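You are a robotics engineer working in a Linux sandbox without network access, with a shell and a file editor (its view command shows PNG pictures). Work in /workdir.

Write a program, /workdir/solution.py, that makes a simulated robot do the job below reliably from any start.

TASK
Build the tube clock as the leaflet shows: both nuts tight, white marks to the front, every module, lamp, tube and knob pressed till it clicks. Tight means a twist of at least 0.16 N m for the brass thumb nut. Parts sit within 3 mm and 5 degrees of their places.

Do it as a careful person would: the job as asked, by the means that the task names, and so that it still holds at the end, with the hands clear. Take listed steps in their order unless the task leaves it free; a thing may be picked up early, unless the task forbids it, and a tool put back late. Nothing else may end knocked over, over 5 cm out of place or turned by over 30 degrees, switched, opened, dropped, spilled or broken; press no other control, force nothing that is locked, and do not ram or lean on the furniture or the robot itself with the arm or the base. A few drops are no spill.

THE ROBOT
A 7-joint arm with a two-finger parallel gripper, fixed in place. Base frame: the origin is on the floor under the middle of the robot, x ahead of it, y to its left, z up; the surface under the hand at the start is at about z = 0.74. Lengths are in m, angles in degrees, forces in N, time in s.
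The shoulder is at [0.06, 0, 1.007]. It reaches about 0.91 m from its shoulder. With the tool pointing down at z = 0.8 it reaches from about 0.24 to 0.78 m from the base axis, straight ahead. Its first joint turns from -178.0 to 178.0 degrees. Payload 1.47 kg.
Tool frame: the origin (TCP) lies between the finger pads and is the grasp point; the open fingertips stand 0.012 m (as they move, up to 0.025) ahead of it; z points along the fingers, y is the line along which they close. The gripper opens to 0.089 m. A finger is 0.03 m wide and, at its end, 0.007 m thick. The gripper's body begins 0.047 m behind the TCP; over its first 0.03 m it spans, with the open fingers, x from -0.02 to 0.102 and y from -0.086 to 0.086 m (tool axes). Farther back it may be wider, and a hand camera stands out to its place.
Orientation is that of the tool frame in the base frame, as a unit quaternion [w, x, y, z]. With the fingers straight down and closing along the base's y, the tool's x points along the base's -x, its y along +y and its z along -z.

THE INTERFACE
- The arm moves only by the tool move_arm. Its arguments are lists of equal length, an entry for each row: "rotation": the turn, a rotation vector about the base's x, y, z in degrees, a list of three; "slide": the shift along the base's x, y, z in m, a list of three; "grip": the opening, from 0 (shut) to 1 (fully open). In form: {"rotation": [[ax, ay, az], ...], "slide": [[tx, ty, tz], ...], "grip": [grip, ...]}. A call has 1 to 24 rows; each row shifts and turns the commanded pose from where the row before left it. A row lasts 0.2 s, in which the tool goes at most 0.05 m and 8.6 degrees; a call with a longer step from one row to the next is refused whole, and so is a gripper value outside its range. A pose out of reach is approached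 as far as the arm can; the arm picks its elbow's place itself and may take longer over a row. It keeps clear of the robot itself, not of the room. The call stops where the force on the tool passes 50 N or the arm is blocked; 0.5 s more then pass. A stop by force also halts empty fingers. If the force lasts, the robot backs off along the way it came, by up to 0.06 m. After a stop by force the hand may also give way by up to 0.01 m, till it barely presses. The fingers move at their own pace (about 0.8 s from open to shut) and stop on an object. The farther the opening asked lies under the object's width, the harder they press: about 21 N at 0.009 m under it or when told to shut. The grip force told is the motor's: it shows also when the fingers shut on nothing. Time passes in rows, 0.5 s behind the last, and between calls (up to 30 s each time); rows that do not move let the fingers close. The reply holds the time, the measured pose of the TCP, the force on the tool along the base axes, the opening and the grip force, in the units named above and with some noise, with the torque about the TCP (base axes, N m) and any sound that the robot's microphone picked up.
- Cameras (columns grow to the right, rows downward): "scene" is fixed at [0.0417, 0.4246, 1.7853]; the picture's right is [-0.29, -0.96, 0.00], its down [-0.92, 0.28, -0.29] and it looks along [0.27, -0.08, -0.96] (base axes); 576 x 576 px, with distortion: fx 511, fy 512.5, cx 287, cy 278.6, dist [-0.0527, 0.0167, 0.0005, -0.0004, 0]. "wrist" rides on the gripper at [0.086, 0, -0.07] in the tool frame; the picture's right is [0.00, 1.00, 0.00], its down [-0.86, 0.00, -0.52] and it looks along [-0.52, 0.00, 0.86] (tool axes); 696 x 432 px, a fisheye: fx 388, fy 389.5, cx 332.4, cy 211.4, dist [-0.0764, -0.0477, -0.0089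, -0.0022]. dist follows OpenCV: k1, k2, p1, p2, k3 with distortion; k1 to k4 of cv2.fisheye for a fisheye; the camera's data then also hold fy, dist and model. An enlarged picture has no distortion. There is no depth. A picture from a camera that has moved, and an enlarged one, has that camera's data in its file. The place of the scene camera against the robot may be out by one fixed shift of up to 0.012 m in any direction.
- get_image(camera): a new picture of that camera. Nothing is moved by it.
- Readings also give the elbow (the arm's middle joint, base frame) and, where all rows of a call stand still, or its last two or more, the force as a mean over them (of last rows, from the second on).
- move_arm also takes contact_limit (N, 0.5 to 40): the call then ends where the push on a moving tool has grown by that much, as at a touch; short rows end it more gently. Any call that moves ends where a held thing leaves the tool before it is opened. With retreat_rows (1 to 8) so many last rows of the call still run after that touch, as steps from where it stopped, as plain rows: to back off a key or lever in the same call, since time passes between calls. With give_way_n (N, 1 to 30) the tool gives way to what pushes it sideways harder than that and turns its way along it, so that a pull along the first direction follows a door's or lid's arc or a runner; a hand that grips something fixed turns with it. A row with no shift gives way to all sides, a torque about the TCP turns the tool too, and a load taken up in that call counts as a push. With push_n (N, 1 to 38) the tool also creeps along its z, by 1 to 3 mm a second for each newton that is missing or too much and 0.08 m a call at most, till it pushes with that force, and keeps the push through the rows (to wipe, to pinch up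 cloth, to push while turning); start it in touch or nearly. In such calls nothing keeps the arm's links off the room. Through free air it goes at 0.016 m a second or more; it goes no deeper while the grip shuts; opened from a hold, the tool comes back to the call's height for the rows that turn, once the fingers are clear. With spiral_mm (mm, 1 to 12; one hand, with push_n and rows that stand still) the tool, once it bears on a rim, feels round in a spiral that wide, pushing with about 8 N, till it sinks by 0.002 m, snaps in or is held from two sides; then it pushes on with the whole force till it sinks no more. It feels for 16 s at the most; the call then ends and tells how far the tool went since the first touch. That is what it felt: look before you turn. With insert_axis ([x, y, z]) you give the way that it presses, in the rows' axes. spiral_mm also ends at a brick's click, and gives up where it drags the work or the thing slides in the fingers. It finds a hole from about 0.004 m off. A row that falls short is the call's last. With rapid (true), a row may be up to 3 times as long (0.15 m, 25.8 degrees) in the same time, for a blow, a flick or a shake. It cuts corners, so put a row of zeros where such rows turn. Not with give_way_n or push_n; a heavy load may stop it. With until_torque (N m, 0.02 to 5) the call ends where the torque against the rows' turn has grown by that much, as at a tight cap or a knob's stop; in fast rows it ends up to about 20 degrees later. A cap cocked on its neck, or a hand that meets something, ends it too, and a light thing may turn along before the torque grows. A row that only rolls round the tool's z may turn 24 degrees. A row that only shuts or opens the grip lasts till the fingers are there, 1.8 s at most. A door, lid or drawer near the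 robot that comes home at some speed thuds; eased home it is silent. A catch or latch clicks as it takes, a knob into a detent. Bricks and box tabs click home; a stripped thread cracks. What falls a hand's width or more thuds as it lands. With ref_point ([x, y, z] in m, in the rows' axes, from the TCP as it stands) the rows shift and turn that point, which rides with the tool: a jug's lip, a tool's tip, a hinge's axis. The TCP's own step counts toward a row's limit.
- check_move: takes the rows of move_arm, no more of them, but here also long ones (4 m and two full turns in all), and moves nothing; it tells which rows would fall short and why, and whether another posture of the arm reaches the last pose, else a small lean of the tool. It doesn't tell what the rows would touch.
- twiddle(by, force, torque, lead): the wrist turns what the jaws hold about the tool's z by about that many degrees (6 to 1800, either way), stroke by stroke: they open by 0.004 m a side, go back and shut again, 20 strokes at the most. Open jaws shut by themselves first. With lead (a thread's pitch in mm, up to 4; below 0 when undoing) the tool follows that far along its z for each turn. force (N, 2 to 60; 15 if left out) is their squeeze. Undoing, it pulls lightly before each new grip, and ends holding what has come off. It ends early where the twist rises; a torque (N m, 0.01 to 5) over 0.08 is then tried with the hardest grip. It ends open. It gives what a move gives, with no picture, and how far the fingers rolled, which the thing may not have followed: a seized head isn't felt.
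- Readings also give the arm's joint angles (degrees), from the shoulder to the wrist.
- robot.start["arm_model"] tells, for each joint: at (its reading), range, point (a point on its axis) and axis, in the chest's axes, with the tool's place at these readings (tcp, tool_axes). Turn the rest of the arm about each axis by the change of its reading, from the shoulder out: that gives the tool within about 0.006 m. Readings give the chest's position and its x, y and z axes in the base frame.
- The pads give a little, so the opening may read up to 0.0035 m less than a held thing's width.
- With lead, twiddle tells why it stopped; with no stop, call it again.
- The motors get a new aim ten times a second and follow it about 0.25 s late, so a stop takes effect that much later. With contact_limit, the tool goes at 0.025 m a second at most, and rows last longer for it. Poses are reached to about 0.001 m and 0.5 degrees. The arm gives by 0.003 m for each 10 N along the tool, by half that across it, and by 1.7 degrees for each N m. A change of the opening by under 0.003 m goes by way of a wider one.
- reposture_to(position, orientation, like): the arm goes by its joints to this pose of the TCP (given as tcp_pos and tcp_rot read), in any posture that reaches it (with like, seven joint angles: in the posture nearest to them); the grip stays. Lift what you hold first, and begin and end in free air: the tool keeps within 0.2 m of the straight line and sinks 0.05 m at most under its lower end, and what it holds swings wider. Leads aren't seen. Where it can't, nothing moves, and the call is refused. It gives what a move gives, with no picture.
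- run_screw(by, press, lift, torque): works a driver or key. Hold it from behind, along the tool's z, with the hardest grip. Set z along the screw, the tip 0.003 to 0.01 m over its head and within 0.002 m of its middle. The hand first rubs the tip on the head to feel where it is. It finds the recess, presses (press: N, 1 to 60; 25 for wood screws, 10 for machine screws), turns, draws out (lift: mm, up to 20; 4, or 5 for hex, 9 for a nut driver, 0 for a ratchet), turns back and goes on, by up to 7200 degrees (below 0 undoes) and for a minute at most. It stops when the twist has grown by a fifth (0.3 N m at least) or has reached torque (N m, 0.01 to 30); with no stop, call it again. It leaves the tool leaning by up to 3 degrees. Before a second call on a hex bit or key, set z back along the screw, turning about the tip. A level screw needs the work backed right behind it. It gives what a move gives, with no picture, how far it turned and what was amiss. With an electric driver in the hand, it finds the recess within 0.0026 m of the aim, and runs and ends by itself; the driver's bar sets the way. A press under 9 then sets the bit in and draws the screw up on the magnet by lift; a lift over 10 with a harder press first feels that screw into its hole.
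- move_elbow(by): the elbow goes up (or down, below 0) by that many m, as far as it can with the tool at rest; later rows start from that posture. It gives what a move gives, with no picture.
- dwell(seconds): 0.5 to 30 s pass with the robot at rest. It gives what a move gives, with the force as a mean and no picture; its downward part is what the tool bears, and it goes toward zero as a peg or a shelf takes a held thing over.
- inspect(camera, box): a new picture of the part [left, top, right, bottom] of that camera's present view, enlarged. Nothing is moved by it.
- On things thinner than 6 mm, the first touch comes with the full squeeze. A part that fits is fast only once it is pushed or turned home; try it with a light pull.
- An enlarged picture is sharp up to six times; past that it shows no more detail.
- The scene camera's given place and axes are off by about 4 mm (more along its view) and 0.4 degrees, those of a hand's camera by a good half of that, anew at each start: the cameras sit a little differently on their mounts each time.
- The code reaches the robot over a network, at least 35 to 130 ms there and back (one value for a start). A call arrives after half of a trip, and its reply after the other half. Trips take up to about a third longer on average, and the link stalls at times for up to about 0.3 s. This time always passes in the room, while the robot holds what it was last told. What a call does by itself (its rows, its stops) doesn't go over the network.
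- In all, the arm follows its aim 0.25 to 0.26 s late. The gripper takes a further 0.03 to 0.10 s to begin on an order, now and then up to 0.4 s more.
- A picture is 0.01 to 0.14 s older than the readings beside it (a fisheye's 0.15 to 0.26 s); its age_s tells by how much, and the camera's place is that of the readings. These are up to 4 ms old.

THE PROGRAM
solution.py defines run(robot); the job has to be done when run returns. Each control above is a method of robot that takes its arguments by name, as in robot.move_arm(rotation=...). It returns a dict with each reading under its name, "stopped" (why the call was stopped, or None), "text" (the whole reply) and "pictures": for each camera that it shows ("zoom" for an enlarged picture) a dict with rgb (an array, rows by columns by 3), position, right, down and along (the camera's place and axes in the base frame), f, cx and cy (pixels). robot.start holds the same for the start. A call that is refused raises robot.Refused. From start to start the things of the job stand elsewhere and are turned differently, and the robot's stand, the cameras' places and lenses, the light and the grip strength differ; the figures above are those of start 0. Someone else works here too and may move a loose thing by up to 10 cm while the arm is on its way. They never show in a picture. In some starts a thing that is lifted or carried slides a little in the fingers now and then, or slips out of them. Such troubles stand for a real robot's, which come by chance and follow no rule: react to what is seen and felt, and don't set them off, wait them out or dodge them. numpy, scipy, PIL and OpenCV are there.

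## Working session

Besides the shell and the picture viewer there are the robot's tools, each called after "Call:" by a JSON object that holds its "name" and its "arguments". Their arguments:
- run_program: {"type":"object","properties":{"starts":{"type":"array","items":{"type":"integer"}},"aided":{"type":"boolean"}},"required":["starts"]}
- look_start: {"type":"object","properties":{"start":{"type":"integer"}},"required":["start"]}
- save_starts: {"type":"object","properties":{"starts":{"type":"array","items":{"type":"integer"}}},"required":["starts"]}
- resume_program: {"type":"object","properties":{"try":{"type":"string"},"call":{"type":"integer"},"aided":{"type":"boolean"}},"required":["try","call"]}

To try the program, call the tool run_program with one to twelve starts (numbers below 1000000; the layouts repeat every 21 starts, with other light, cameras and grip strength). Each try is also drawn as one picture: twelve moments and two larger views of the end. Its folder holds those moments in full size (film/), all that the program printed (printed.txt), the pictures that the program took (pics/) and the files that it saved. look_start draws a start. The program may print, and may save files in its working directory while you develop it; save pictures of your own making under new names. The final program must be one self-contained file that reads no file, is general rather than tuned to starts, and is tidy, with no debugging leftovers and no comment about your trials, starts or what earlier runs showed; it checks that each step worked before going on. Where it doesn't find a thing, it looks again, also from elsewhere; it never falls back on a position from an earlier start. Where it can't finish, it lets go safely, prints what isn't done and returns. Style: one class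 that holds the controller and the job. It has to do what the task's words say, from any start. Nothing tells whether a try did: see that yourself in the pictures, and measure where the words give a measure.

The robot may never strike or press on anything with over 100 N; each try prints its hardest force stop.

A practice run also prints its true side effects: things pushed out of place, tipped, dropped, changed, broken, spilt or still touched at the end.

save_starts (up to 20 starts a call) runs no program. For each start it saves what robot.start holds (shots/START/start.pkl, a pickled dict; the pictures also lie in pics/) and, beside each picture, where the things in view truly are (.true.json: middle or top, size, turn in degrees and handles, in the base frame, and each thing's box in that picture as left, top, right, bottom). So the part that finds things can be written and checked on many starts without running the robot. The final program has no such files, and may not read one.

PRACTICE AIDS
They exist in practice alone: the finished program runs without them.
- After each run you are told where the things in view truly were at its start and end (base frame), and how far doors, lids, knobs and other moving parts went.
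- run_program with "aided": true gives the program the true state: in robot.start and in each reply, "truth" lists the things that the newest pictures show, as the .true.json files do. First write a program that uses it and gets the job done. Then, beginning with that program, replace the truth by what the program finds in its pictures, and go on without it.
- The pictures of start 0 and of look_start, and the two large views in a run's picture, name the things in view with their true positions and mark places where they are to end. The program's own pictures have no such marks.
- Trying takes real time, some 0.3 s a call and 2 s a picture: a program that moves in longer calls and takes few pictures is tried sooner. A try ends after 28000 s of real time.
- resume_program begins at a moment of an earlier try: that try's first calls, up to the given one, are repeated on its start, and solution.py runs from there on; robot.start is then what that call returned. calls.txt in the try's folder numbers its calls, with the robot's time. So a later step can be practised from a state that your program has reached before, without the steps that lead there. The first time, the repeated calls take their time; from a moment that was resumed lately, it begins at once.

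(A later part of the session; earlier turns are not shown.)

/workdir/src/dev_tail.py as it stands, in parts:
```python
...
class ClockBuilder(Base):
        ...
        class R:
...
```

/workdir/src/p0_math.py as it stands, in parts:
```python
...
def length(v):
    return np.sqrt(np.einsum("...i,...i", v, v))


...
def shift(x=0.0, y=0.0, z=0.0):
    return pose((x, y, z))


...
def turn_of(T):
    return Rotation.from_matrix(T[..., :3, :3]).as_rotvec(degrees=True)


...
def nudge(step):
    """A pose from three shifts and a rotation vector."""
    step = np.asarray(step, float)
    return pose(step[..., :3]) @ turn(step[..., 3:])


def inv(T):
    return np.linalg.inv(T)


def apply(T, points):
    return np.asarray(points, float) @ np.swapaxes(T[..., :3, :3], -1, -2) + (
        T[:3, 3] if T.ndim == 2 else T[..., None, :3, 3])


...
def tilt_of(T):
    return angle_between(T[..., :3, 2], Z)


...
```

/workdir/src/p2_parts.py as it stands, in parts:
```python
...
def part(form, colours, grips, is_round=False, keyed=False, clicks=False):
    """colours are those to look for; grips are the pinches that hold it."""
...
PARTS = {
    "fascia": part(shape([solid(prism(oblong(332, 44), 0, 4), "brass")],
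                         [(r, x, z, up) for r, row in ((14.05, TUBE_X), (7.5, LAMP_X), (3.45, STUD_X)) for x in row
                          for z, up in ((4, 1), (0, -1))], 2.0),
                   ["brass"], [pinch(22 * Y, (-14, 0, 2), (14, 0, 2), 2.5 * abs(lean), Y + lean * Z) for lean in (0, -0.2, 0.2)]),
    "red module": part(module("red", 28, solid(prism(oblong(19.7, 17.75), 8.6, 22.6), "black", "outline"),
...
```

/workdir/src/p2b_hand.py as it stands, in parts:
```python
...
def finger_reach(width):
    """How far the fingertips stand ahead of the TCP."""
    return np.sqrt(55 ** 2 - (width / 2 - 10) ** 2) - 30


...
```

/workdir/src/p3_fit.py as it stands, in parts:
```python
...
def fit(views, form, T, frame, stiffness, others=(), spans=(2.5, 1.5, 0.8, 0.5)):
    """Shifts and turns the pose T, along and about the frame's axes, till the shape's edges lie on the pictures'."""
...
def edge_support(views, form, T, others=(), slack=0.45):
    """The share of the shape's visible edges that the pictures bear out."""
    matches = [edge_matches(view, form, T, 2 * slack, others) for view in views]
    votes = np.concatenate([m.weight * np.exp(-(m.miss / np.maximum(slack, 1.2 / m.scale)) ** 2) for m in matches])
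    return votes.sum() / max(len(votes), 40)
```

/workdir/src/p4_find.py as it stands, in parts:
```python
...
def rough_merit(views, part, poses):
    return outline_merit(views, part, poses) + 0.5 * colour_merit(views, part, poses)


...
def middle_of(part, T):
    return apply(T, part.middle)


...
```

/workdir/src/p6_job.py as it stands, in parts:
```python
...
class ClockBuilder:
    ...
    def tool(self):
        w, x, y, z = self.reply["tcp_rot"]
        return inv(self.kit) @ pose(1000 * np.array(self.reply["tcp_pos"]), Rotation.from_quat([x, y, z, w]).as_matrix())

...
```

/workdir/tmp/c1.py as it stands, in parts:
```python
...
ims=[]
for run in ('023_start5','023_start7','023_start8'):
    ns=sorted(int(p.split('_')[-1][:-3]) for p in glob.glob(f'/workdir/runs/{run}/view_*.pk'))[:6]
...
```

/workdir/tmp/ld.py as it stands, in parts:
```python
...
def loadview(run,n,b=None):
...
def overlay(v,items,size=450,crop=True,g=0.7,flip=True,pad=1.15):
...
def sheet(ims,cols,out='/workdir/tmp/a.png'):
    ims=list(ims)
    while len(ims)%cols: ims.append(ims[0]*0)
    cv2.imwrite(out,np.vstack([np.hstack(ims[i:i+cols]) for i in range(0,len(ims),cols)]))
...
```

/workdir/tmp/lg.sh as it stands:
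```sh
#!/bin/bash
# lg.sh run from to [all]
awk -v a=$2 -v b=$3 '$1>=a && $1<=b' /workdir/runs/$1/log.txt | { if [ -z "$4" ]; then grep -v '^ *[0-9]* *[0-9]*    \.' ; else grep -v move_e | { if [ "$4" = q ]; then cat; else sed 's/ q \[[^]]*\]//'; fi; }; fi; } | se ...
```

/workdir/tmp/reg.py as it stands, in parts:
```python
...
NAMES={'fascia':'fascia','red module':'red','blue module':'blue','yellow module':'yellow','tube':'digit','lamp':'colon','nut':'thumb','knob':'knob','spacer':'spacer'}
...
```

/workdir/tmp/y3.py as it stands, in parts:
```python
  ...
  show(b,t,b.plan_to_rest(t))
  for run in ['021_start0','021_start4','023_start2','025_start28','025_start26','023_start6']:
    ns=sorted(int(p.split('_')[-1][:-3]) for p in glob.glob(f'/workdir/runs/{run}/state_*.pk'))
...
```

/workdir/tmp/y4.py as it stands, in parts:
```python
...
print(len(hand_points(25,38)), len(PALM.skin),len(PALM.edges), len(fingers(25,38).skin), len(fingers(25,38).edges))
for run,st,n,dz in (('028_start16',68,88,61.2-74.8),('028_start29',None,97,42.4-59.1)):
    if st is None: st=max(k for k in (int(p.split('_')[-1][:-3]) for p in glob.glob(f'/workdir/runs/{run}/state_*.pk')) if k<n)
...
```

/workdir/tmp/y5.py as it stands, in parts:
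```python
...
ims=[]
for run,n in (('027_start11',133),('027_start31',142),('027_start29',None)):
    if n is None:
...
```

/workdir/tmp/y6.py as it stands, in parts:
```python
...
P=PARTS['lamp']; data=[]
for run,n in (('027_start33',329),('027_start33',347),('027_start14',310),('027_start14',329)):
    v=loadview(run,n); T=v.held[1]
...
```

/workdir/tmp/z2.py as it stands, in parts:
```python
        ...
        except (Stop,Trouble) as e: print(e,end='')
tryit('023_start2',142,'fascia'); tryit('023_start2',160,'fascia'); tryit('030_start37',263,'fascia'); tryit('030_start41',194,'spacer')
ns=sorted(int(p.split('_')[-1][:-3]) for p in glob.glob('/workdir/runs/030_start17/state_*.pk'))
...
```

```bash
cd /workdir; n=$(grep -n "knob didn't go" runs/031_start37/log.txt | awk '{print $2}'); echo $n; tmp/lg.sh 031_start37 $((n-38)) 700 q | grep -v ' ADD ' | cut -c1-215 | head -100
```

```text
618
 580 1272 . move_a 7 {cl3} [137.3 60. 77.7] lean 0 F [-0.7 -0.6 0.9] Mz 0.02 w 0.1 q [ 26 34 14 94 -10 53 -1] stopped in row 7: the force on the tool changed by as much a {'heard': 'snap'} 
 581 1274 . move_a 5 [139.3 59.5 107.3] lean 0 F [ 0.3 -0.3 0.3] Mz -0.01 w 0.1 q [26 31 15 93 -9 56 -2] 
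 581 1274 ATTEMPT knob [-138. 60. 36.] real 1417
 581 1274 EXAMINE knob [364.7 120.8 8.7] tilt 0 yaw 91
 582 1280 . move_a 24 [377.7 85.5 143.8] lean 9 F [ 0.4 -0.1 0.3] Mz -0.04 w 88.7 q [ 24 46 -14 64 18 66 123] 
 583 1281 . move_a 2 [377.5 84.8 143.8] lean 9 F [ 1.2 -0.5 0.2] Mz 0.00 w 88.7 q [ 24 46 -14 64 18 66 123] 
 584 1281 look [364.7 120.8 8.7] 52 TRUE brass spacer [152.1 0.8 31.2] tilt 0 yaw 178
 584 1281 SEEN knob [364.4 120.9 8.6] tilt 0 yaw 89 sup 0.64 mark 0.00 views 1
 584 1281 PLAN 0.6s cost 1.72 w 22 gap 6.5 tip [ 0.8 -0.5 4.7] lean 7 -> 8 cam 59 -> 105 to knob [-138. 60. 44.6] tilt 0 yaw 135
 585 1287 . move_a 22 [363.3 118.9 57.1] lean 8 F [-0.1 0.6 0. ] Mz -0.03 w 34.9 q [17 55 6 62 -7 55 9] 
 586 1287 look [364.4 120.9 8.6] 52 TRUE brass spacer [152.1 0.8 31.2] tilt 0 yaw 178
 587 1289 . move_a 1 [364.9 119.2 47.7] lean 8 F [-0.2 0.5 0.3] Mz 0.03 w 34.9 q [17 56 6 62 -7 54 9] 
 588 1290 . move_a 4 {cl4} [364.4 118.4 29.1] lean 8 F [ 0.7 -0.1 0.3] Mz 0.01 w 34.9 q [17 58 6 62 -6 53 9] 
 589 1291 . move_a 1 [364.4 118.4 29.3] lean 8 F [-0.1 -0.4 0.4] Mz 0.03 w 22.3 q [17 58 6 62 -6 53 9] 
 590 1292 . move_a 1 [364.5 118.5 29.3] lean 8 F [ 0.1 -1.2 1.6] Mz -0.02 w 22.3 q [17 58 6 62 -6 52 9] 
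 590 1292 PICKED knob [365.2 120.7 8.7] tilt 0 yaw 89
 591 1294 . move_a 5 {cl15} [363.8 118.2 45. ] lean 8 F [ 0.8 0.5 -0.3] Mz -0.01 w 22.3 q [17 56 6 62 -6 54 8] part [364.8 120.2 15.7]
 592 1298 . move_a 18 [-137.2 57.4 84.6] lean 7 F [ 0.8 -0.7 0.4] Mz 0.02 w 21.5 q [ 46 34 21 96 -17 45 14] part [-137.8 59.5 55.3]
 593 1298 look [-137.8 59.5 64. ] 62 TRUE brass thumb nu [-152. -0.4 50.2] tilt 0 yaw -57
 593 1298 HOLD knob [-137.8 59.5 64. ] tilt 0 yaw 135 by [ 0.7 -2.8 -3.7] [ 0. 5.8 -0. ] grip 26.1
 594 1299 . move_a 1 [-139.1 64.3 84. ] lean 2 F [-0.1 0.1 0.5] Mz 0.01 w 21.5 q [ 48 39 20 86 -16 56 13] part [-137.9 60.4 51.3]
 595 1301 . move_a 5 {cl3} [-139.8 63.5 72.6] lean 2 F [-0.1 -0.7 0.1] Mz -0.02 w 21.5 q [ 48 40 20 87 -16 54 13] stopped in row 5: the force on the tool changed by as much a part [-138.6 59.6 39.9]
 596 1303 . move_a 8 {'push_n': 5} [-139.8 64. 72.4] lean 2 F [-0. -0.7 3.4] Mz -0.01 w 21.5 q [ 48 40 20 86 -16 54 14] part [-138.6 60.3 39.7]
 597 1305 . move_a 8 {'push_n': 14} [-140.6 65.8 72.2] lean 2 F [ 1.3 -3.4 12.7] Mz -0.02 w 21.5 q [ 48 41 20 86 -16 54 14] part [-139.4 62.2 39.4]
 598 1306 . move_a 5 {cl4} [-140.1 64.2 72.6] lean 2 F [ 0.4 -0.8 0.5] Mz 0.01 w 21.5 q [ 48 40 20 87 -16 54 14] stopped in row 2: the force on the tool changed by as much a part [-139. 60.5 39.8]
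 599 1307 . move_a 1 [-140.2 64.9 72.5] lean 2 F [-0.5 -0.5 3. ] Mz -0.03 w 21.5 q [ 48 40 20 87 -16 54 14] part [-139.1 61.3 39.7]
 600 1308 . move_a 4 {cl4} [-140.9 65.4 88.6] lean 2 F [-0.8 0. -0.3] Mz 0.00 w 21.5 q [ 48 39 20 86 -16 56 13] part [-139.7 61.8 55.8]
 601 1310 . move_a 6 [-138.1 62.8 87.4] lean 2 F [0.1 0.1 0.8] Mz 0.00 w 21.5 q [ 48 39 21 86 -16 56 12] part [-137. 58.9 54.7]
 602 1310 look [-137. 58.9 63.3] 62 TRUE brass thumb nu [-152. -0.4 50.2] tilt 0 yaw -57
 602 1310 HOLD knob [-137. 58.9 63.3] tilt 0 yaw 135 by [ 0. -0. -0.] [ 0. -0. -0.] grip 25.2
 603 1311 . move_a 1 [-139. 63.4 83. ] lean 2 F [-0.1 0. 0.6] Mz -0.02 w 21.5 q [ 48 39 20 86 -16 55 12] part [-138. 59.6 50.3]
 604 1313 . move_a 5 {cl3} [-138. 64.4 72.6] lean 2 F [ 0.9 -1.1 -0.1] Mz 0.02 w 21.5 q [ 48 40 20 86 -16 54 12] stopped in row 5: the force on the tool changed by as much a part [-136.9 60.6 39.9]
 605 1315 . move_a 8 {'push_n': 5} [-138.5 64.7 72.4] lean 2 F [ 0.4 -1.3 6.1] Mz -0.04 w 21.5 q [ 48 40 20 87 -16 54 13] part [-137.4 60.9 39.7]
 606 1317 . move_a 8 {'push_n': 14} [-139.2 66.5 72. ] lean 2 F [ 1.6 -2.1 15.6] Mz 0.01 w 21.5 q [ 48 40 20 86 -16 54 13] part [-138.2 62.9 39.2]
 607 1318 . move_a 5 {cl4} [-138.7 64.9 72.6] lean 2 F [-0.6 1.1 0.8] Mz -0.02 w 21.5 q [ 48 40 20 86 -16 54 12] stopped in row 2: the force on the tool changed by as much a part [-137.5 61. 39.9]
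 608 1319 . move_a 1 [-138.2 65.4 72.4] lean 2 F [-0.7 -1.1 1.3] Mz -0.02 w 21.5 q [ 48 40 20 87 -16 53 13] part [-137.4 61.8 39.6]
 609 1320 . move_a 4 {cl4} [-138.4 66. 87.9] lean 2 F [0.4 0.5 0.1] Mz -0.03 w 21.5 q [ 48 39 20 86 -16 55 13] part [-137.6 62.4 55.1]
 610 1322 . move_a 6 [-139.4 62.9 86.6] lean 2 F [ 0.6 0.3 -0.5] Mz -0.01 w 21.5 q [ 48 39 20 86 -16 56 13] part [-138.4 59. 53.9]
 611 1322 look [-138.4 59. 62.5] 62 TRUE brass thumb nu [-152. -0.4 50.2] tilt 0 yaw -57
 611 1322 HOLD knob [-138.4 59. 62.5] tilt 0 yaw 135 by [ 0. 0. -0.] [-0. 0. 0.] grip 25.9
 612 1323 . move_a 1 [-139.1 64.2 83.6] lean 2 F [-0.1 -0.4 0. ] Mz 0.02 w 21.5 q [ 48 39 20 86 -16 55 13] part [-138.1 60.3 50.9]
 613 1325 . move_a 5 {cl3} [-138.7 64.1 72.4] lean 2 F [ 1.1 -1.1 0.7] Mz 0.04 w 21.5 q [ 48 40 20 86 -16 54 13] stopped in row 5: the force on the tool changed by as much a part [-137.8 60.2 39.7]
 614 1327 . move_a 8 {'push_n': 5} [-139.2 64.3 72.3] lean 2 F [ 1.6 -0.6 5.4] Mz 0.04 w 21.5 q [ 48 40 20 87 -16 54 13] part [-138.2 60.5 39.6]
 615 1329 . move_a 8 {'push_n': 14} [-139.6 65.4 72.1] lean 2 F [ 1.8 -3. 14. ] Mz -0.02 w 21.5 q [ 48 40 20 87 -16 54 13] part [-138.7 61.8 39.3]
 616 1330 . move_a 5 {cl4} [-139.5 64.2 72.6] lean 2 F [0.1 1.2 1. ] Mz 0.01 w 21.5 q [ 48 40 20 87 -16 53 13] stopped in row 2: the force on the tool changed by as much a part [-138.6 60.6 39.8]
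 617 1331 . move_a 1 [-139.2 64.1 72.6] lean 2 F [ 0.9 -0.9 1.9] Mz -0.02 w 21.5 q [ 48 40 20 87 -16 54 13] part [-138. 60.3 39.9]
 618 1333 . move_a 4 {cl4} [-139.2 64.9 87.7] lean 2 F [-0.6 0.6 -1.2] Mz 0.01 w 21.5 q [ 48 39 20 86 -16 56 13] part [-138. 61.1 55. ]
 618 1333 RECOVER : the knob didn't go in
 619 1334 . move_a 5 {cl4} [-140.2 65.2 103.8] lean 2 F [-0.4 0.4 0.4] Mz 0.02 w 21.5 q [ 48 38 20 85 -15 58 13] part [-139. 61.5 71.1]
 620 1339 . move_a 19 [368.2 124.9 42.9] lean 2 F [ 0.1 -0. -0.5] Mz 0.01 w 21.5 q [18 70 5 37 -5 72 7] part [366.1 121.4 10.2]
 621 1339 look [366.2 121.4 18.8] 62 TRUE brass spacer [152.1 0.8 31.2] tilt 0 yaw 178
 621 1339 HOLD knob [366.2 121.4 18.8] tilt 0 yaw 89 by [0. 0. 0.] [-0. -0. -0.] grip 26.2
 622 1340 . move_a 1 [368.6 124. 38. ] lean 2 F [ 0.5 0.1 -0.3] Mz 0.00 w 21.5 q [18 69 5 38 -5 71 7] part [366.6 120.6 5.3]
 623 1341 . move_a 2 {cl3} [367.7 123.2 29.1] lean 2 F [ 0.3 -0.1 -0.6] Mz 0.00 w 21.5 q [18 69 5 40 -5 70 7] part [365.7 119.8 -3.6]
 624 1342 . move_a 1 [367.8 123.2 29.8] lean 2 F [-0.3 0.3 0.5] Mz 0.03 w 35.6 q [18 69 5 40 -5 70 7] 
 625 1344 . move_a 5 [367.1 123.4 58. ] lean 2 F [ 0.1 -0.7 0.3] Mz 0.00 w 35.6 q [18 67 5 38 -5 73 7] 
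 626 1344 . move_a 1 [367.2 123.3 57.9] lean 2 F [ 0.6 -0.8 -0.2] Mz 0.02 w 43.7 q [18 67 5 38 -5 73 7] 
 627 1346 . move_a 6 [366.6 121.2 117.8] lean 2 F [ 0.2 0.5 -0.1] Mz 0.01 w 43.7 q [19 73 5 18 -5 87 7] 
 627 1346 ATTEMPT knob [-138. 60. 36.] real 1522
 627 1346 EXAMINE knob [365.2 120.7 8.7] tilt 0 yaw 89
 628 1348 . move_a 23 [360. 103.2 119.6] lean 1 F [ 0.1 -0.7 -0.3] Mz 0.04 w 88.5 q [20 84 5 -4 -5 98 15] {'out of reach, ': 'row 4 (row 4: joint 4 at its end (1 is at the shoulder); sho'} 
 629 1350 . move_a 21 [362.9 103.2 126. ] lean 2 F [-0.3 0.1 0. ] Mz 0.03 w 88.5 q [20 84 5 -3 -4 98 34] {'out of reach, ': 'row 5 (row 5: joint 4 at its end (1 is at the shoulder); sho'} 
 630 1351 . move_a 19 [366.4 101.7 128.1] lean 2 F [-0.4 0.1 -0.5] Mz 0.01 w 88.5 q [19 83 6 -3 -4 98 48] {'out of reach, ': 'row 5 (row 5: joint 4 at its end (1 is at the shoulder); sho'} 
 630 1351 RECOVER : the arm didn't get to its place
 631 1352 . move_a 1 [366.4 101.8 128.2] lean 3 F [ 1.3 -0.1 -0.1] Mz 0.03 w 88.5 q [19 83 5 -3 -4 98 47] 
 632 1353 . move_a 2 [367.4 100.8 139.6] lean 2 F [-0.1 0.3 -0.7] Mz -0.03 w 88.5 q [19 81 5 -2 -4 98 47] 
 632 1353 ATTEMPT knob [-138. 60. 36.] real 1529
 632 1353 EXAMINE knob [365.2 120.7 8.7] tilt 0 yaw 89
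 633 1355 . move_a 17 [370. 99.3 141.6] lean 4 F [ 0.2 -0.2 -0.4] Mz -0.01 w 88.5 q [19 83 6 -4 -3 99 61] {'out of reach, ': 'row 5 (row 5: joint 4 at its end (1 is at the shoulder); sho'} 
 634 1356 . move_a 15 [373. 99.5 141.4] lean 4 F [-0. -0.4 0.8] Mz -0.04 w 88.5 q [18 82 6 -2 -3 98 72] {'out of reach, ': 'row 4 (row 4: joint 4 at its end (1 is at the shoulder); sho'} 
 635 1358 . move_a 14 [373.7 99.3 142.3] lean 4 F [-0.2 -0.1 -0.1] Mz -0.04 w 88.5 q [18 82 6 -3 -3 98 78] {'out of reach, ': 'row 4 (row 4: joint 4 at its end (1 is at the shoulder); sho'} 
 635 1358 RECOVER : the arm didn't get to its place
 636 1358 . move_a 1 [373.7 99.3 142.5] lean 4 F [ 0.6 -0.1 1.4] Mz -0.01 w 88.5 q [18 82 6 -3 -3 98 78] 
 637 1359 . move_a 1 [373.7 99.3 142.4] lean 4 F [-1. 0.3 0. ] Mz 0.00 w 88.5 q [18 82 6 -3 -3 98 78] 
 637 1359 RECOVER : dev: too many troubles
 638 1360 . move_a 1 [373.7 99.3 142.4] lean 4 F [-0.4 0.5 -0.1] Mz 0.01 w 88.5 q [18 82 6 -3 -3 98 78] 
 639 1361 . move_a 1 [373.7 99.3 142.4] lean 4 F [-0.1 0.3 -1. ] Mz -0.03 w 88.5 q [18 82 6 -3 -3 98 78] 
 640 1362 . move_a 2 [374.4 98. 180.3] lean 4 F [-0.4 -0.5 0.7] Mz -0.01 w 88.5 q [17 75 6 4 -2 98 78] 
```

```bash
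cd /workdir; tmp/lg.sh 031_start37 562 580 all | grep -v ' ADD ' | cut -c1-200 | tail -22; for r in 030_start17 030_start18 030_start19 030_start49 028_start36; do n=$(grep "HOLD knob" runs/$r/log.txt | head -1 | awk '{print $1}'); tmp/lg.sh $r $((n+2)) $((n+4)) all | cut -c1-200; done
```

```text
 563 1232 look [324.8 107.8 8.7] 52 TRUE brass spacer [151.4 0.1 31.2] tilt 0 yaw 178
 563 1232 SEEN knob [324.8 108. 8.6] tilt 0 yaw 126 sup 0.64 mark 0.00 views 1
 563 1232 PLAN 6.8s cost 1.00 w 22 gap 6.5 tip [0. 0. 2.9] lean 0 -> 0 cam 66 -> 90 to knob [138. 60. 44.6] tilt 0 yaw 150
 564 1245 . move_a 23 [325.6 108.5 55.1] lean 0 F [ 0.1 -0. 0.1] Mz -0.02 w 35.3 
 565 1245 look [324.8 108. 8.6] 52 TRUE brass spacer [151.4 0.1 31.2] tilt 0 yaw 178
 566 1246 . move_a 1 [325.2 108. 44.6] lean 0 F [ 1.3 -0.1 -0.6] Mz 0.00 w 35.3 
 567 1248 . move_a 4 {cl4} [325.3 107.5 26.8] lean 0 F [0.3 0.1 0. ] Mz 0.00 w 35.3 
 568 1249 . move_a 1 [325.2 107.6 27.1] lean 0 F [0.6 0.1 0.2] Mz 0.02 w 21.7 
 569 1250 . move_a 1 [325.2 107.6 27.1] lean 0 F [ 0. 0.6 -0.7] Mz -0.03 w 21.7 
 569 1250 PICKED knob [325.1 107.9 8.7] tilt 0 yaw 126
 570 1251 . move_a 5 {cl15} [325.4 107.9 43.9] lean 0 F [-0.4 -0.1 -0.1] Mz -0.03 w 21.7 part [325.4 108.1 16.8]
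 571 1254 . move_a 11 [137. 59. 82.6] lean 0 F [-0.5 0.8 -0.8] Mz 0.00 w 21.7 part [137. 59.2 55.5]
 572 1254 look [137. 59.2 64.2] 62 TRUE brass thumb nu [151.4 0.1 50.2] tilt 0 yaw -107
 572 1254 HOLD knob [137. 59.2 64.2] tilt 0 yaw 150 by [ 0.1 -3.2 -11.9] [-0. -0.6 -0. ] grip 25.0
 573 1256 . move_a 2 [137.6 62.9 90.3] lean 1 F [-0.2 1.1 0.4] Mz 0.01 w 21.7 part [137.6 60.2 51.3]
 574 1257 . move_a 5 {cl3} [138.1 62.4 81.3] lean 1 F [-0.3 1. -0.2] Mz -0.01 w 21.7 stopped in row 4: the force on the tool changed by as much a part [138.1 59.7 42.3]
 575 1259 . move_a 8 {'push_n': 5} [138.2 63.5 81.1] lean 1 F [-0.1 -0.4 6.2] Mz -0.01 w 21.7 part [138.3 61. 42.1]
 576 1265 . move_a 3 {'push_n': 8, 'spiral_mm': 3.0} [137.9 59.5 71.7] lean 2 F [-0.2 0.1 0.7] Mz -0.02 w 21.7 stopped in row 3: it sank and bears again, or is held from t {'the tool went ': '[-0.0032
 577 1266 . move_a 1 [137.9 59.5 70.5] lean 2 F [-0.5 -0.4 -0.5] Mz -0.02 w 35.6 
 578 1268 . move_a 5 [137.5 60.1 98. ] lean 2 F [-0.1 -0.6 0.3] Mz -0.04 w 35.6 
 579 1270 . move_a 6 [138.2 60.6 101.7] lean 0 F [ 0.6 -0. 0.1] Mz -0.01 w 0.1 
 580 1272 . move_a 7 {cl3} [137.3 60. 77.7] lean 0 F [-0.7 -0.6 0.9] Mz 0.02 w 0.1 stopped in row 7: the force on the tool changed by as much a {'heard': 'snap'} 
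 455 967 . move_a 5 {cl3} [138.4 59. 71.8] lean 0 F [ 0.4 1.1 -0.3] Mz -0.02 w 22.1 stopped in row 3: the force on the tool changed by as much a part [138.5 59.7 44.7]
 456 969 . move_a 8 {'push_n': 5} [137.9 59.2 63.6] lean 0 F [-1.7 -1.3 2.4] Mz -0.03 w 22.1 {'heard': 'snap'} part [138.1 59.9 36.5]
 457 970 . move_a 1 [138.9 59.3 62.3] lean 0 F [ 0.1 -0.1 -0.8] Mz -0.02 w 35.2 
 486 1004 . move_a 5 {cl3} [137.2 59.9 72.3] lean 0 F [-0.4 -0.4 1.3] Mz 0.02 w 21.6 stopped in row 4: the force on the tool changed by as much a part [137.1 60.1 44.6]
 487 1007 . move_a 8 {'push_n': 5} [137.5 60.2 71.6] lean 0 F [-0.2 -5. 6.5] Mz 0.03 w 21.6 part [137.5 60.4 43.9]
 488 1009 . move_a 3 {'push_n': 8, 'spiral_mm': 3.0} [137.7 59. 63.3] lean 2 F [ 0.8 0.6 -0.3] Mz -0.08 w 21.6 stopped in row 3: it sank and bears again, or is held from t {'the tool went ': '[-0.0007
 488 1044 . move_a 5 {cl3} [137.5 59.2 73.7] lean 0 F [ 0.6 -1.7 1. ] Mz -0.03 w 21.7 stopped in row 4: the force on the tool changed by as much a part [137.8 60. 45.4]
 489 1046 . move_a 8 {'push_n': 5} [137.4 59.2 73.4] lean 0 F [ 1.1 -3.2 5.3] Mz -0.01 w 21.7 part [137.7 59.9 45.1]
 490 1049 . move_a 3 {'push_n': 8, 'spiral_mm': 3.0} [137.8 58.2 64.5] lean 1 F [ 0.8 -0.1 0.2] Mz 0.05 w 21.7 stopped in row 3: it sank and bears again, or is held from t {'the tool went ': '[-0.0003
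 488 1021 . move_a 5 {cl3} [138.2 61.5 73.1] lean 0 F [ 0.2 -1.9 0.5] Mz 0.00 w 22.1 stopped in row 4: the force on the tool changed by as much a part [138.1 60. 45.1]
 489 1024 . move_a 8 {'push_n': 5} [138.1 61.3 72.7] lean 0 F [-0.3 -4.1 4.3] Mz -0.03 w 22.1 part [138. 59.8 44.7]
 490 1026 . move_a 3 {'push_n': 8, 'spiral_mm': 3.0} [137.8 61. 64.6] lean 0 F [0.4 0.5 0.1] Mz 0.05 w 22.1 stopped in row 3: it sank and bears again, or is held from t {'the tool went ': '[-0.0006, 0
 556 1241 . move_a 5 {cl3} [138.8 58.1 71.1] lean 0 F [-0.9 0.5 -0.5] Mz 0.03 w 21.6 stopped in row 4: the force on the tool changed by as much a part [138.8 60.2 44.5]
 557 1243 . move_a 8 {'push_n': 5} [138. 57.9 66.8] lean 0 F [-0.2 0.6 -0.7] Mz 0.00 w 21.6 part [138. 60. 40.2]
 558 1245 . move_a 8 {'push_n': 5} [138. 58.1 62.5] lean 0 F [-0.4 -1.2 3.8] Mz 0.03 w 21.6 {'heard': 'snap'} part [138. 60.1 35.9]
```

```bash
cd /workdir/tmp; cat > z3.py <<'E'
from ld import *
run='031_start37'
ims=[]
for n in (593,602):
    v=loadview(run,n); ims.append(overlay(v,[(PARTS['knob'],v.held[1])],size=500,pad=1.8))
    print([ (t['name'],apply(inv(v.kit),1000*np.array(t['centre'])),t['tilt']) for t in v.truth if 'knob' in t['name']])
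sheet(ims,2)
for k,p in PARTS.items():
    if not p.is_round: print(k,[(int(tilt_of(R)),R[2,:3].round(2).tolist()) for R in p.rests])
    else: print(k,np.unique(np.round(tilt_of(p.rests))))
E
python z3.py
```

```text
[]
[]
fascia [(0, [0.0, 0.0, 1.0]), (89, [0.0, 1.0, 0.0]), (89, [1.0, 0.0, 0.0]), (89, [-1.0, 0.0, 0.0]), (89, [0.0, -1.0, 0.0]), (179, [0.0, 0.0, -1.0])]
red module [(32, [0.0, 0.54, 0.84]), (109, [0.0, 0.94, -0.33]), (0, [0.0, 0.0, 1.0]), (32, [0.0, -0.54, 0.84]), (179, [0.0, 0.0, -1.0]), (109, [0.0, -0.94, -0.33]), (130, [-0.76, 0.0, -0.66]), (101, [0.98, 0.0, -0.2])]
blue module [(32, [0.0, 0.54, 0.84]), (0, [0.0, 0.0, 1.0]), (32, [0.0, -0.54, 0.84]), (108, [0.0, -0.95, -0.32]), (108, [0.0, 0.95, -0.32]), (179, [0.0, 0.0, -1.0])]
yellow module [(162, [0.02, -0.3, -0.95]), (162, [0.02, 0.3, -0.95]), (32, [0.0, 0.54, 0.84]), (121, [0.0, 0.85, -0.52]), (121, [0.0, -0.85, -0.52]), (0, [0.0, 0.0, 1.0]), (32, [0.0, -0.54, 0.84]), (94, [1.0, 0.0, -0.08]), (178, [0.02, 0.0, -1.0]), (94, [-1.0, 0.0, -0.08])]
tube [  0.  90.  91. 180.]
lamp [  0.  90.  91. 180.]
nut [  0.  53.  90. 180.]
knob [  0.  90. 180.]
spacer [  0.  90. 180.]
```

View /workdir/tmp/a.png

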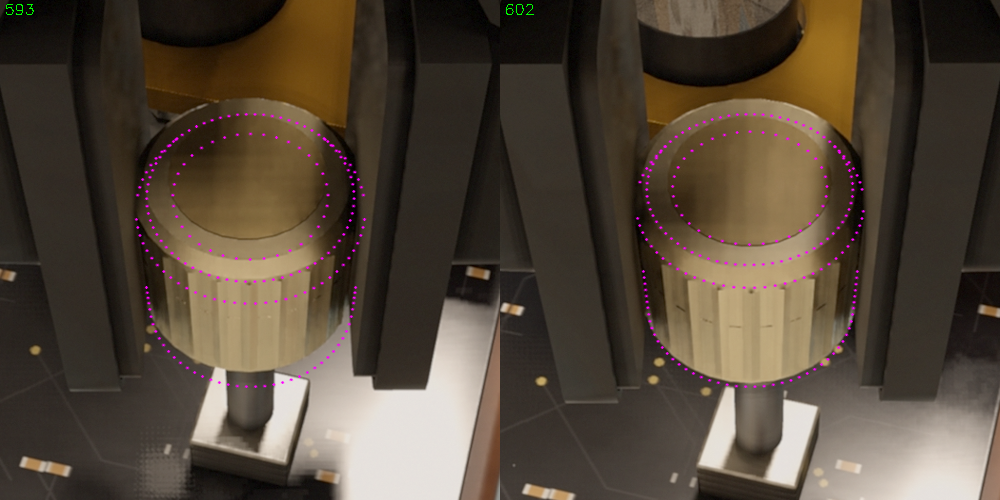

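```bash
cd /workdir/tmp; cat > z4.py <<'E'
from ld import *
def slid2(view, part, T, pads, others):
    steps = np.mgrid[-3:4:1.5, :1, -4.5:14:1.5, :1, -24:25:3, :1].reshape(6, -1).T
    poses = pads @ nudge(steps) @ inv(pads) @ T
    guess = poses[np.argmax(rough_merit([view], part, poses) - 0.006 * length(steps * (6, 0, 0.7, 0, 0.4, 0)))]
    sideways = 2 if part.keyed and not part.is_round else 1e5
    fits = [fit([view], part, start, pads, (15, 100, along, sideways, 0.3, sideways), others, (1.5, 1, 0.6, 0.5)) for start,along in ((T,10), (guess,3))]
    supports = [edge_support([view], part, option, others) for option in (T, *fits)]
    print('     sup',np.round(supports,2).tolist(),end=' ')
    return (T, *fits)[np.argmax(np.array(supports) - (0, 0.05, 0.1))]
from reg import NAMES
for run,n in [('031_start37',572),('031_start37',593),('028_start29',150),('023_start6',604),('023_start7',161),('027_start29',122),('031_start41',67),('031_start41',125),('030_start19',470),('027_start14',489),('021_start0',455),('028_start13',197),('028_start16',246),('030_start37',86)]:
    v=loadview(run,n); k,T=v.held; part=PARTS[k]; pads=v.tool@shift(z=finger_reach(v.width)-6)
    tr=[apply(inv(v.kit),1000*np.array(t['centre']))-middle_of(part,T) for t in v.truth if NAMES[k] in t['name']]
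    print(run,n,k,'true',min(tr,key=length) if tr else None)
    for f in (slid,slid2):
        F=f(v,part,T,pads,v.others); print('    ',f.__name__,middle_of(part,F)-middle_of(part,T),turn_of(inv(v.tool)@F@inv(T)@v.tool))
E
python z4.py
```

```text
031_start37 572 knob true None
     slid [  0.1  -3.1 -11.9] [-0.  -0.6 -0. ]
     sup [0.19, 0.2, 0.49]      slid2 [ 0.   0.1 -7.7] [-0.   3.4 -0. ]
031_start37 593 knob true None
     slid [ 1.  -3.6 -3.7] [ 0.   5.8 -0. ]
     sup [0.36, 0.36, 0.62]      slid2 [ 0.1 -0.3  2.6] [ 0.   0.5 -0. ]
028_start29 150 yellow module true [ 0.5 -0.1 -4.1]
     slid [  0.6   0.  -10.1] [ 0.  17.7  0.1]
     sup [0.41, 0.41, 0.6]      slid2 [ 2.2 -0.  -8.9] [-0.  17.7  0.1]
023_start6 604 tube true [-0.3  0.8  1.9]
     slid [-0.  -0.8  0.8] [ 0.  16.2 -0. ]
     sup [0.3, 0.36, 0.66]      slid2 [0.  0.4 1.5] [-0.  10.6  0. ]
023_start7 161 red module true [-1.2 -1.7 -0.4]
     slid [ 0.2  0.4 -3.4] [ 0.3 -8.2 -0.3]
     sup [0.21, 0.25, 0.49]      slid2 [-0.4 -0.6 -1.7] [ 0.5 -5.2 -0.5]
027_start29 122 red module true [-0.1  0.7 -4. ]
     slid [-2.3  0.   1.4] [-0.1 -9.4  0.1]
     sup [0.33, 0.34, 0.45]      slid2 [ 0.8 -0.  -2.9] [ 0.1 -7.8 -0. ]
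031_start41 67 tube true [-0.3  0.1  0.9]
     slid [-0.3  0.2  0.4] [ 0.  -0.5 -0. ]
     sup [0.41, 0.51, 0.53]      slid2 [0.1 0.  0.4] [ 0.   0.7 -0. ]
031_start41 125 red module true [-0.4  0.3 -2.5]
     slid [-1.6 -0.  -0.4] [-0.1 -0.6  0. ]
     sup [0.3, 0.3, 0.48]      slid2 [ 0.3  0.  -1.9] [-0.3 -5.   0.3]
030_start19 470 tube true [ 0.2 -0.2 -3.9]
     slid [-0.8  0.2 -2.9] [-0.  -1.1  0. ]
     sup [0.32, 0.35, 0.68]      slid2 [-0.1  0.1 -3.5] [-0.  -0.7 -0. ]
027_start14 489 knob true None
     slid [ 0.7 -1.3  1.5] [-0.   5.6  0. ]
     sup [0.44, 0.45, 0.58]      slid2 [ 0.  -0.1  2.9] [-0.   6.5  0. ]
021_start0 455 knob true None
     slid [ 0.8 -1.5 -1.5] [-0.   0.1  0. ]
     sup [0.65, 0.66, 0.66]      slid2 [0. 0. 0.] [ 0. -0. -0.]
028_start13 197 nut true [-2.6 -0.4 -0.1]
     slid [-1.2 -0.4 -1.1] [ 0.   3.1 -0. ]
     sup [0.24, 0.34, 0.69]      slid2 [-0.1 -0.  -1.9] [ 0.   1.2 -0. ]
028_start16 246 spacer true [ 0.5  0.3 -0.3]
     slid [ 0.1  0.1 -1.6] [-0.  -0.1 -0. ]
     sup [0.26, 0.28, 0.61]      slid2 [ 0.   0.  -1.6] [ 0.  -0.1 -0. ]
030_start37 86 tube true [ 1.1 -0.7 -0.9]
     slid [ 1.5 -1.1 -1.4] [ 0.  -0.8 -0. ]
     sup [0.52, 0.63, 0.63]      slid2 [ 0.  -0.1  0.2] [ 0.   0.6 -0. ]
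```

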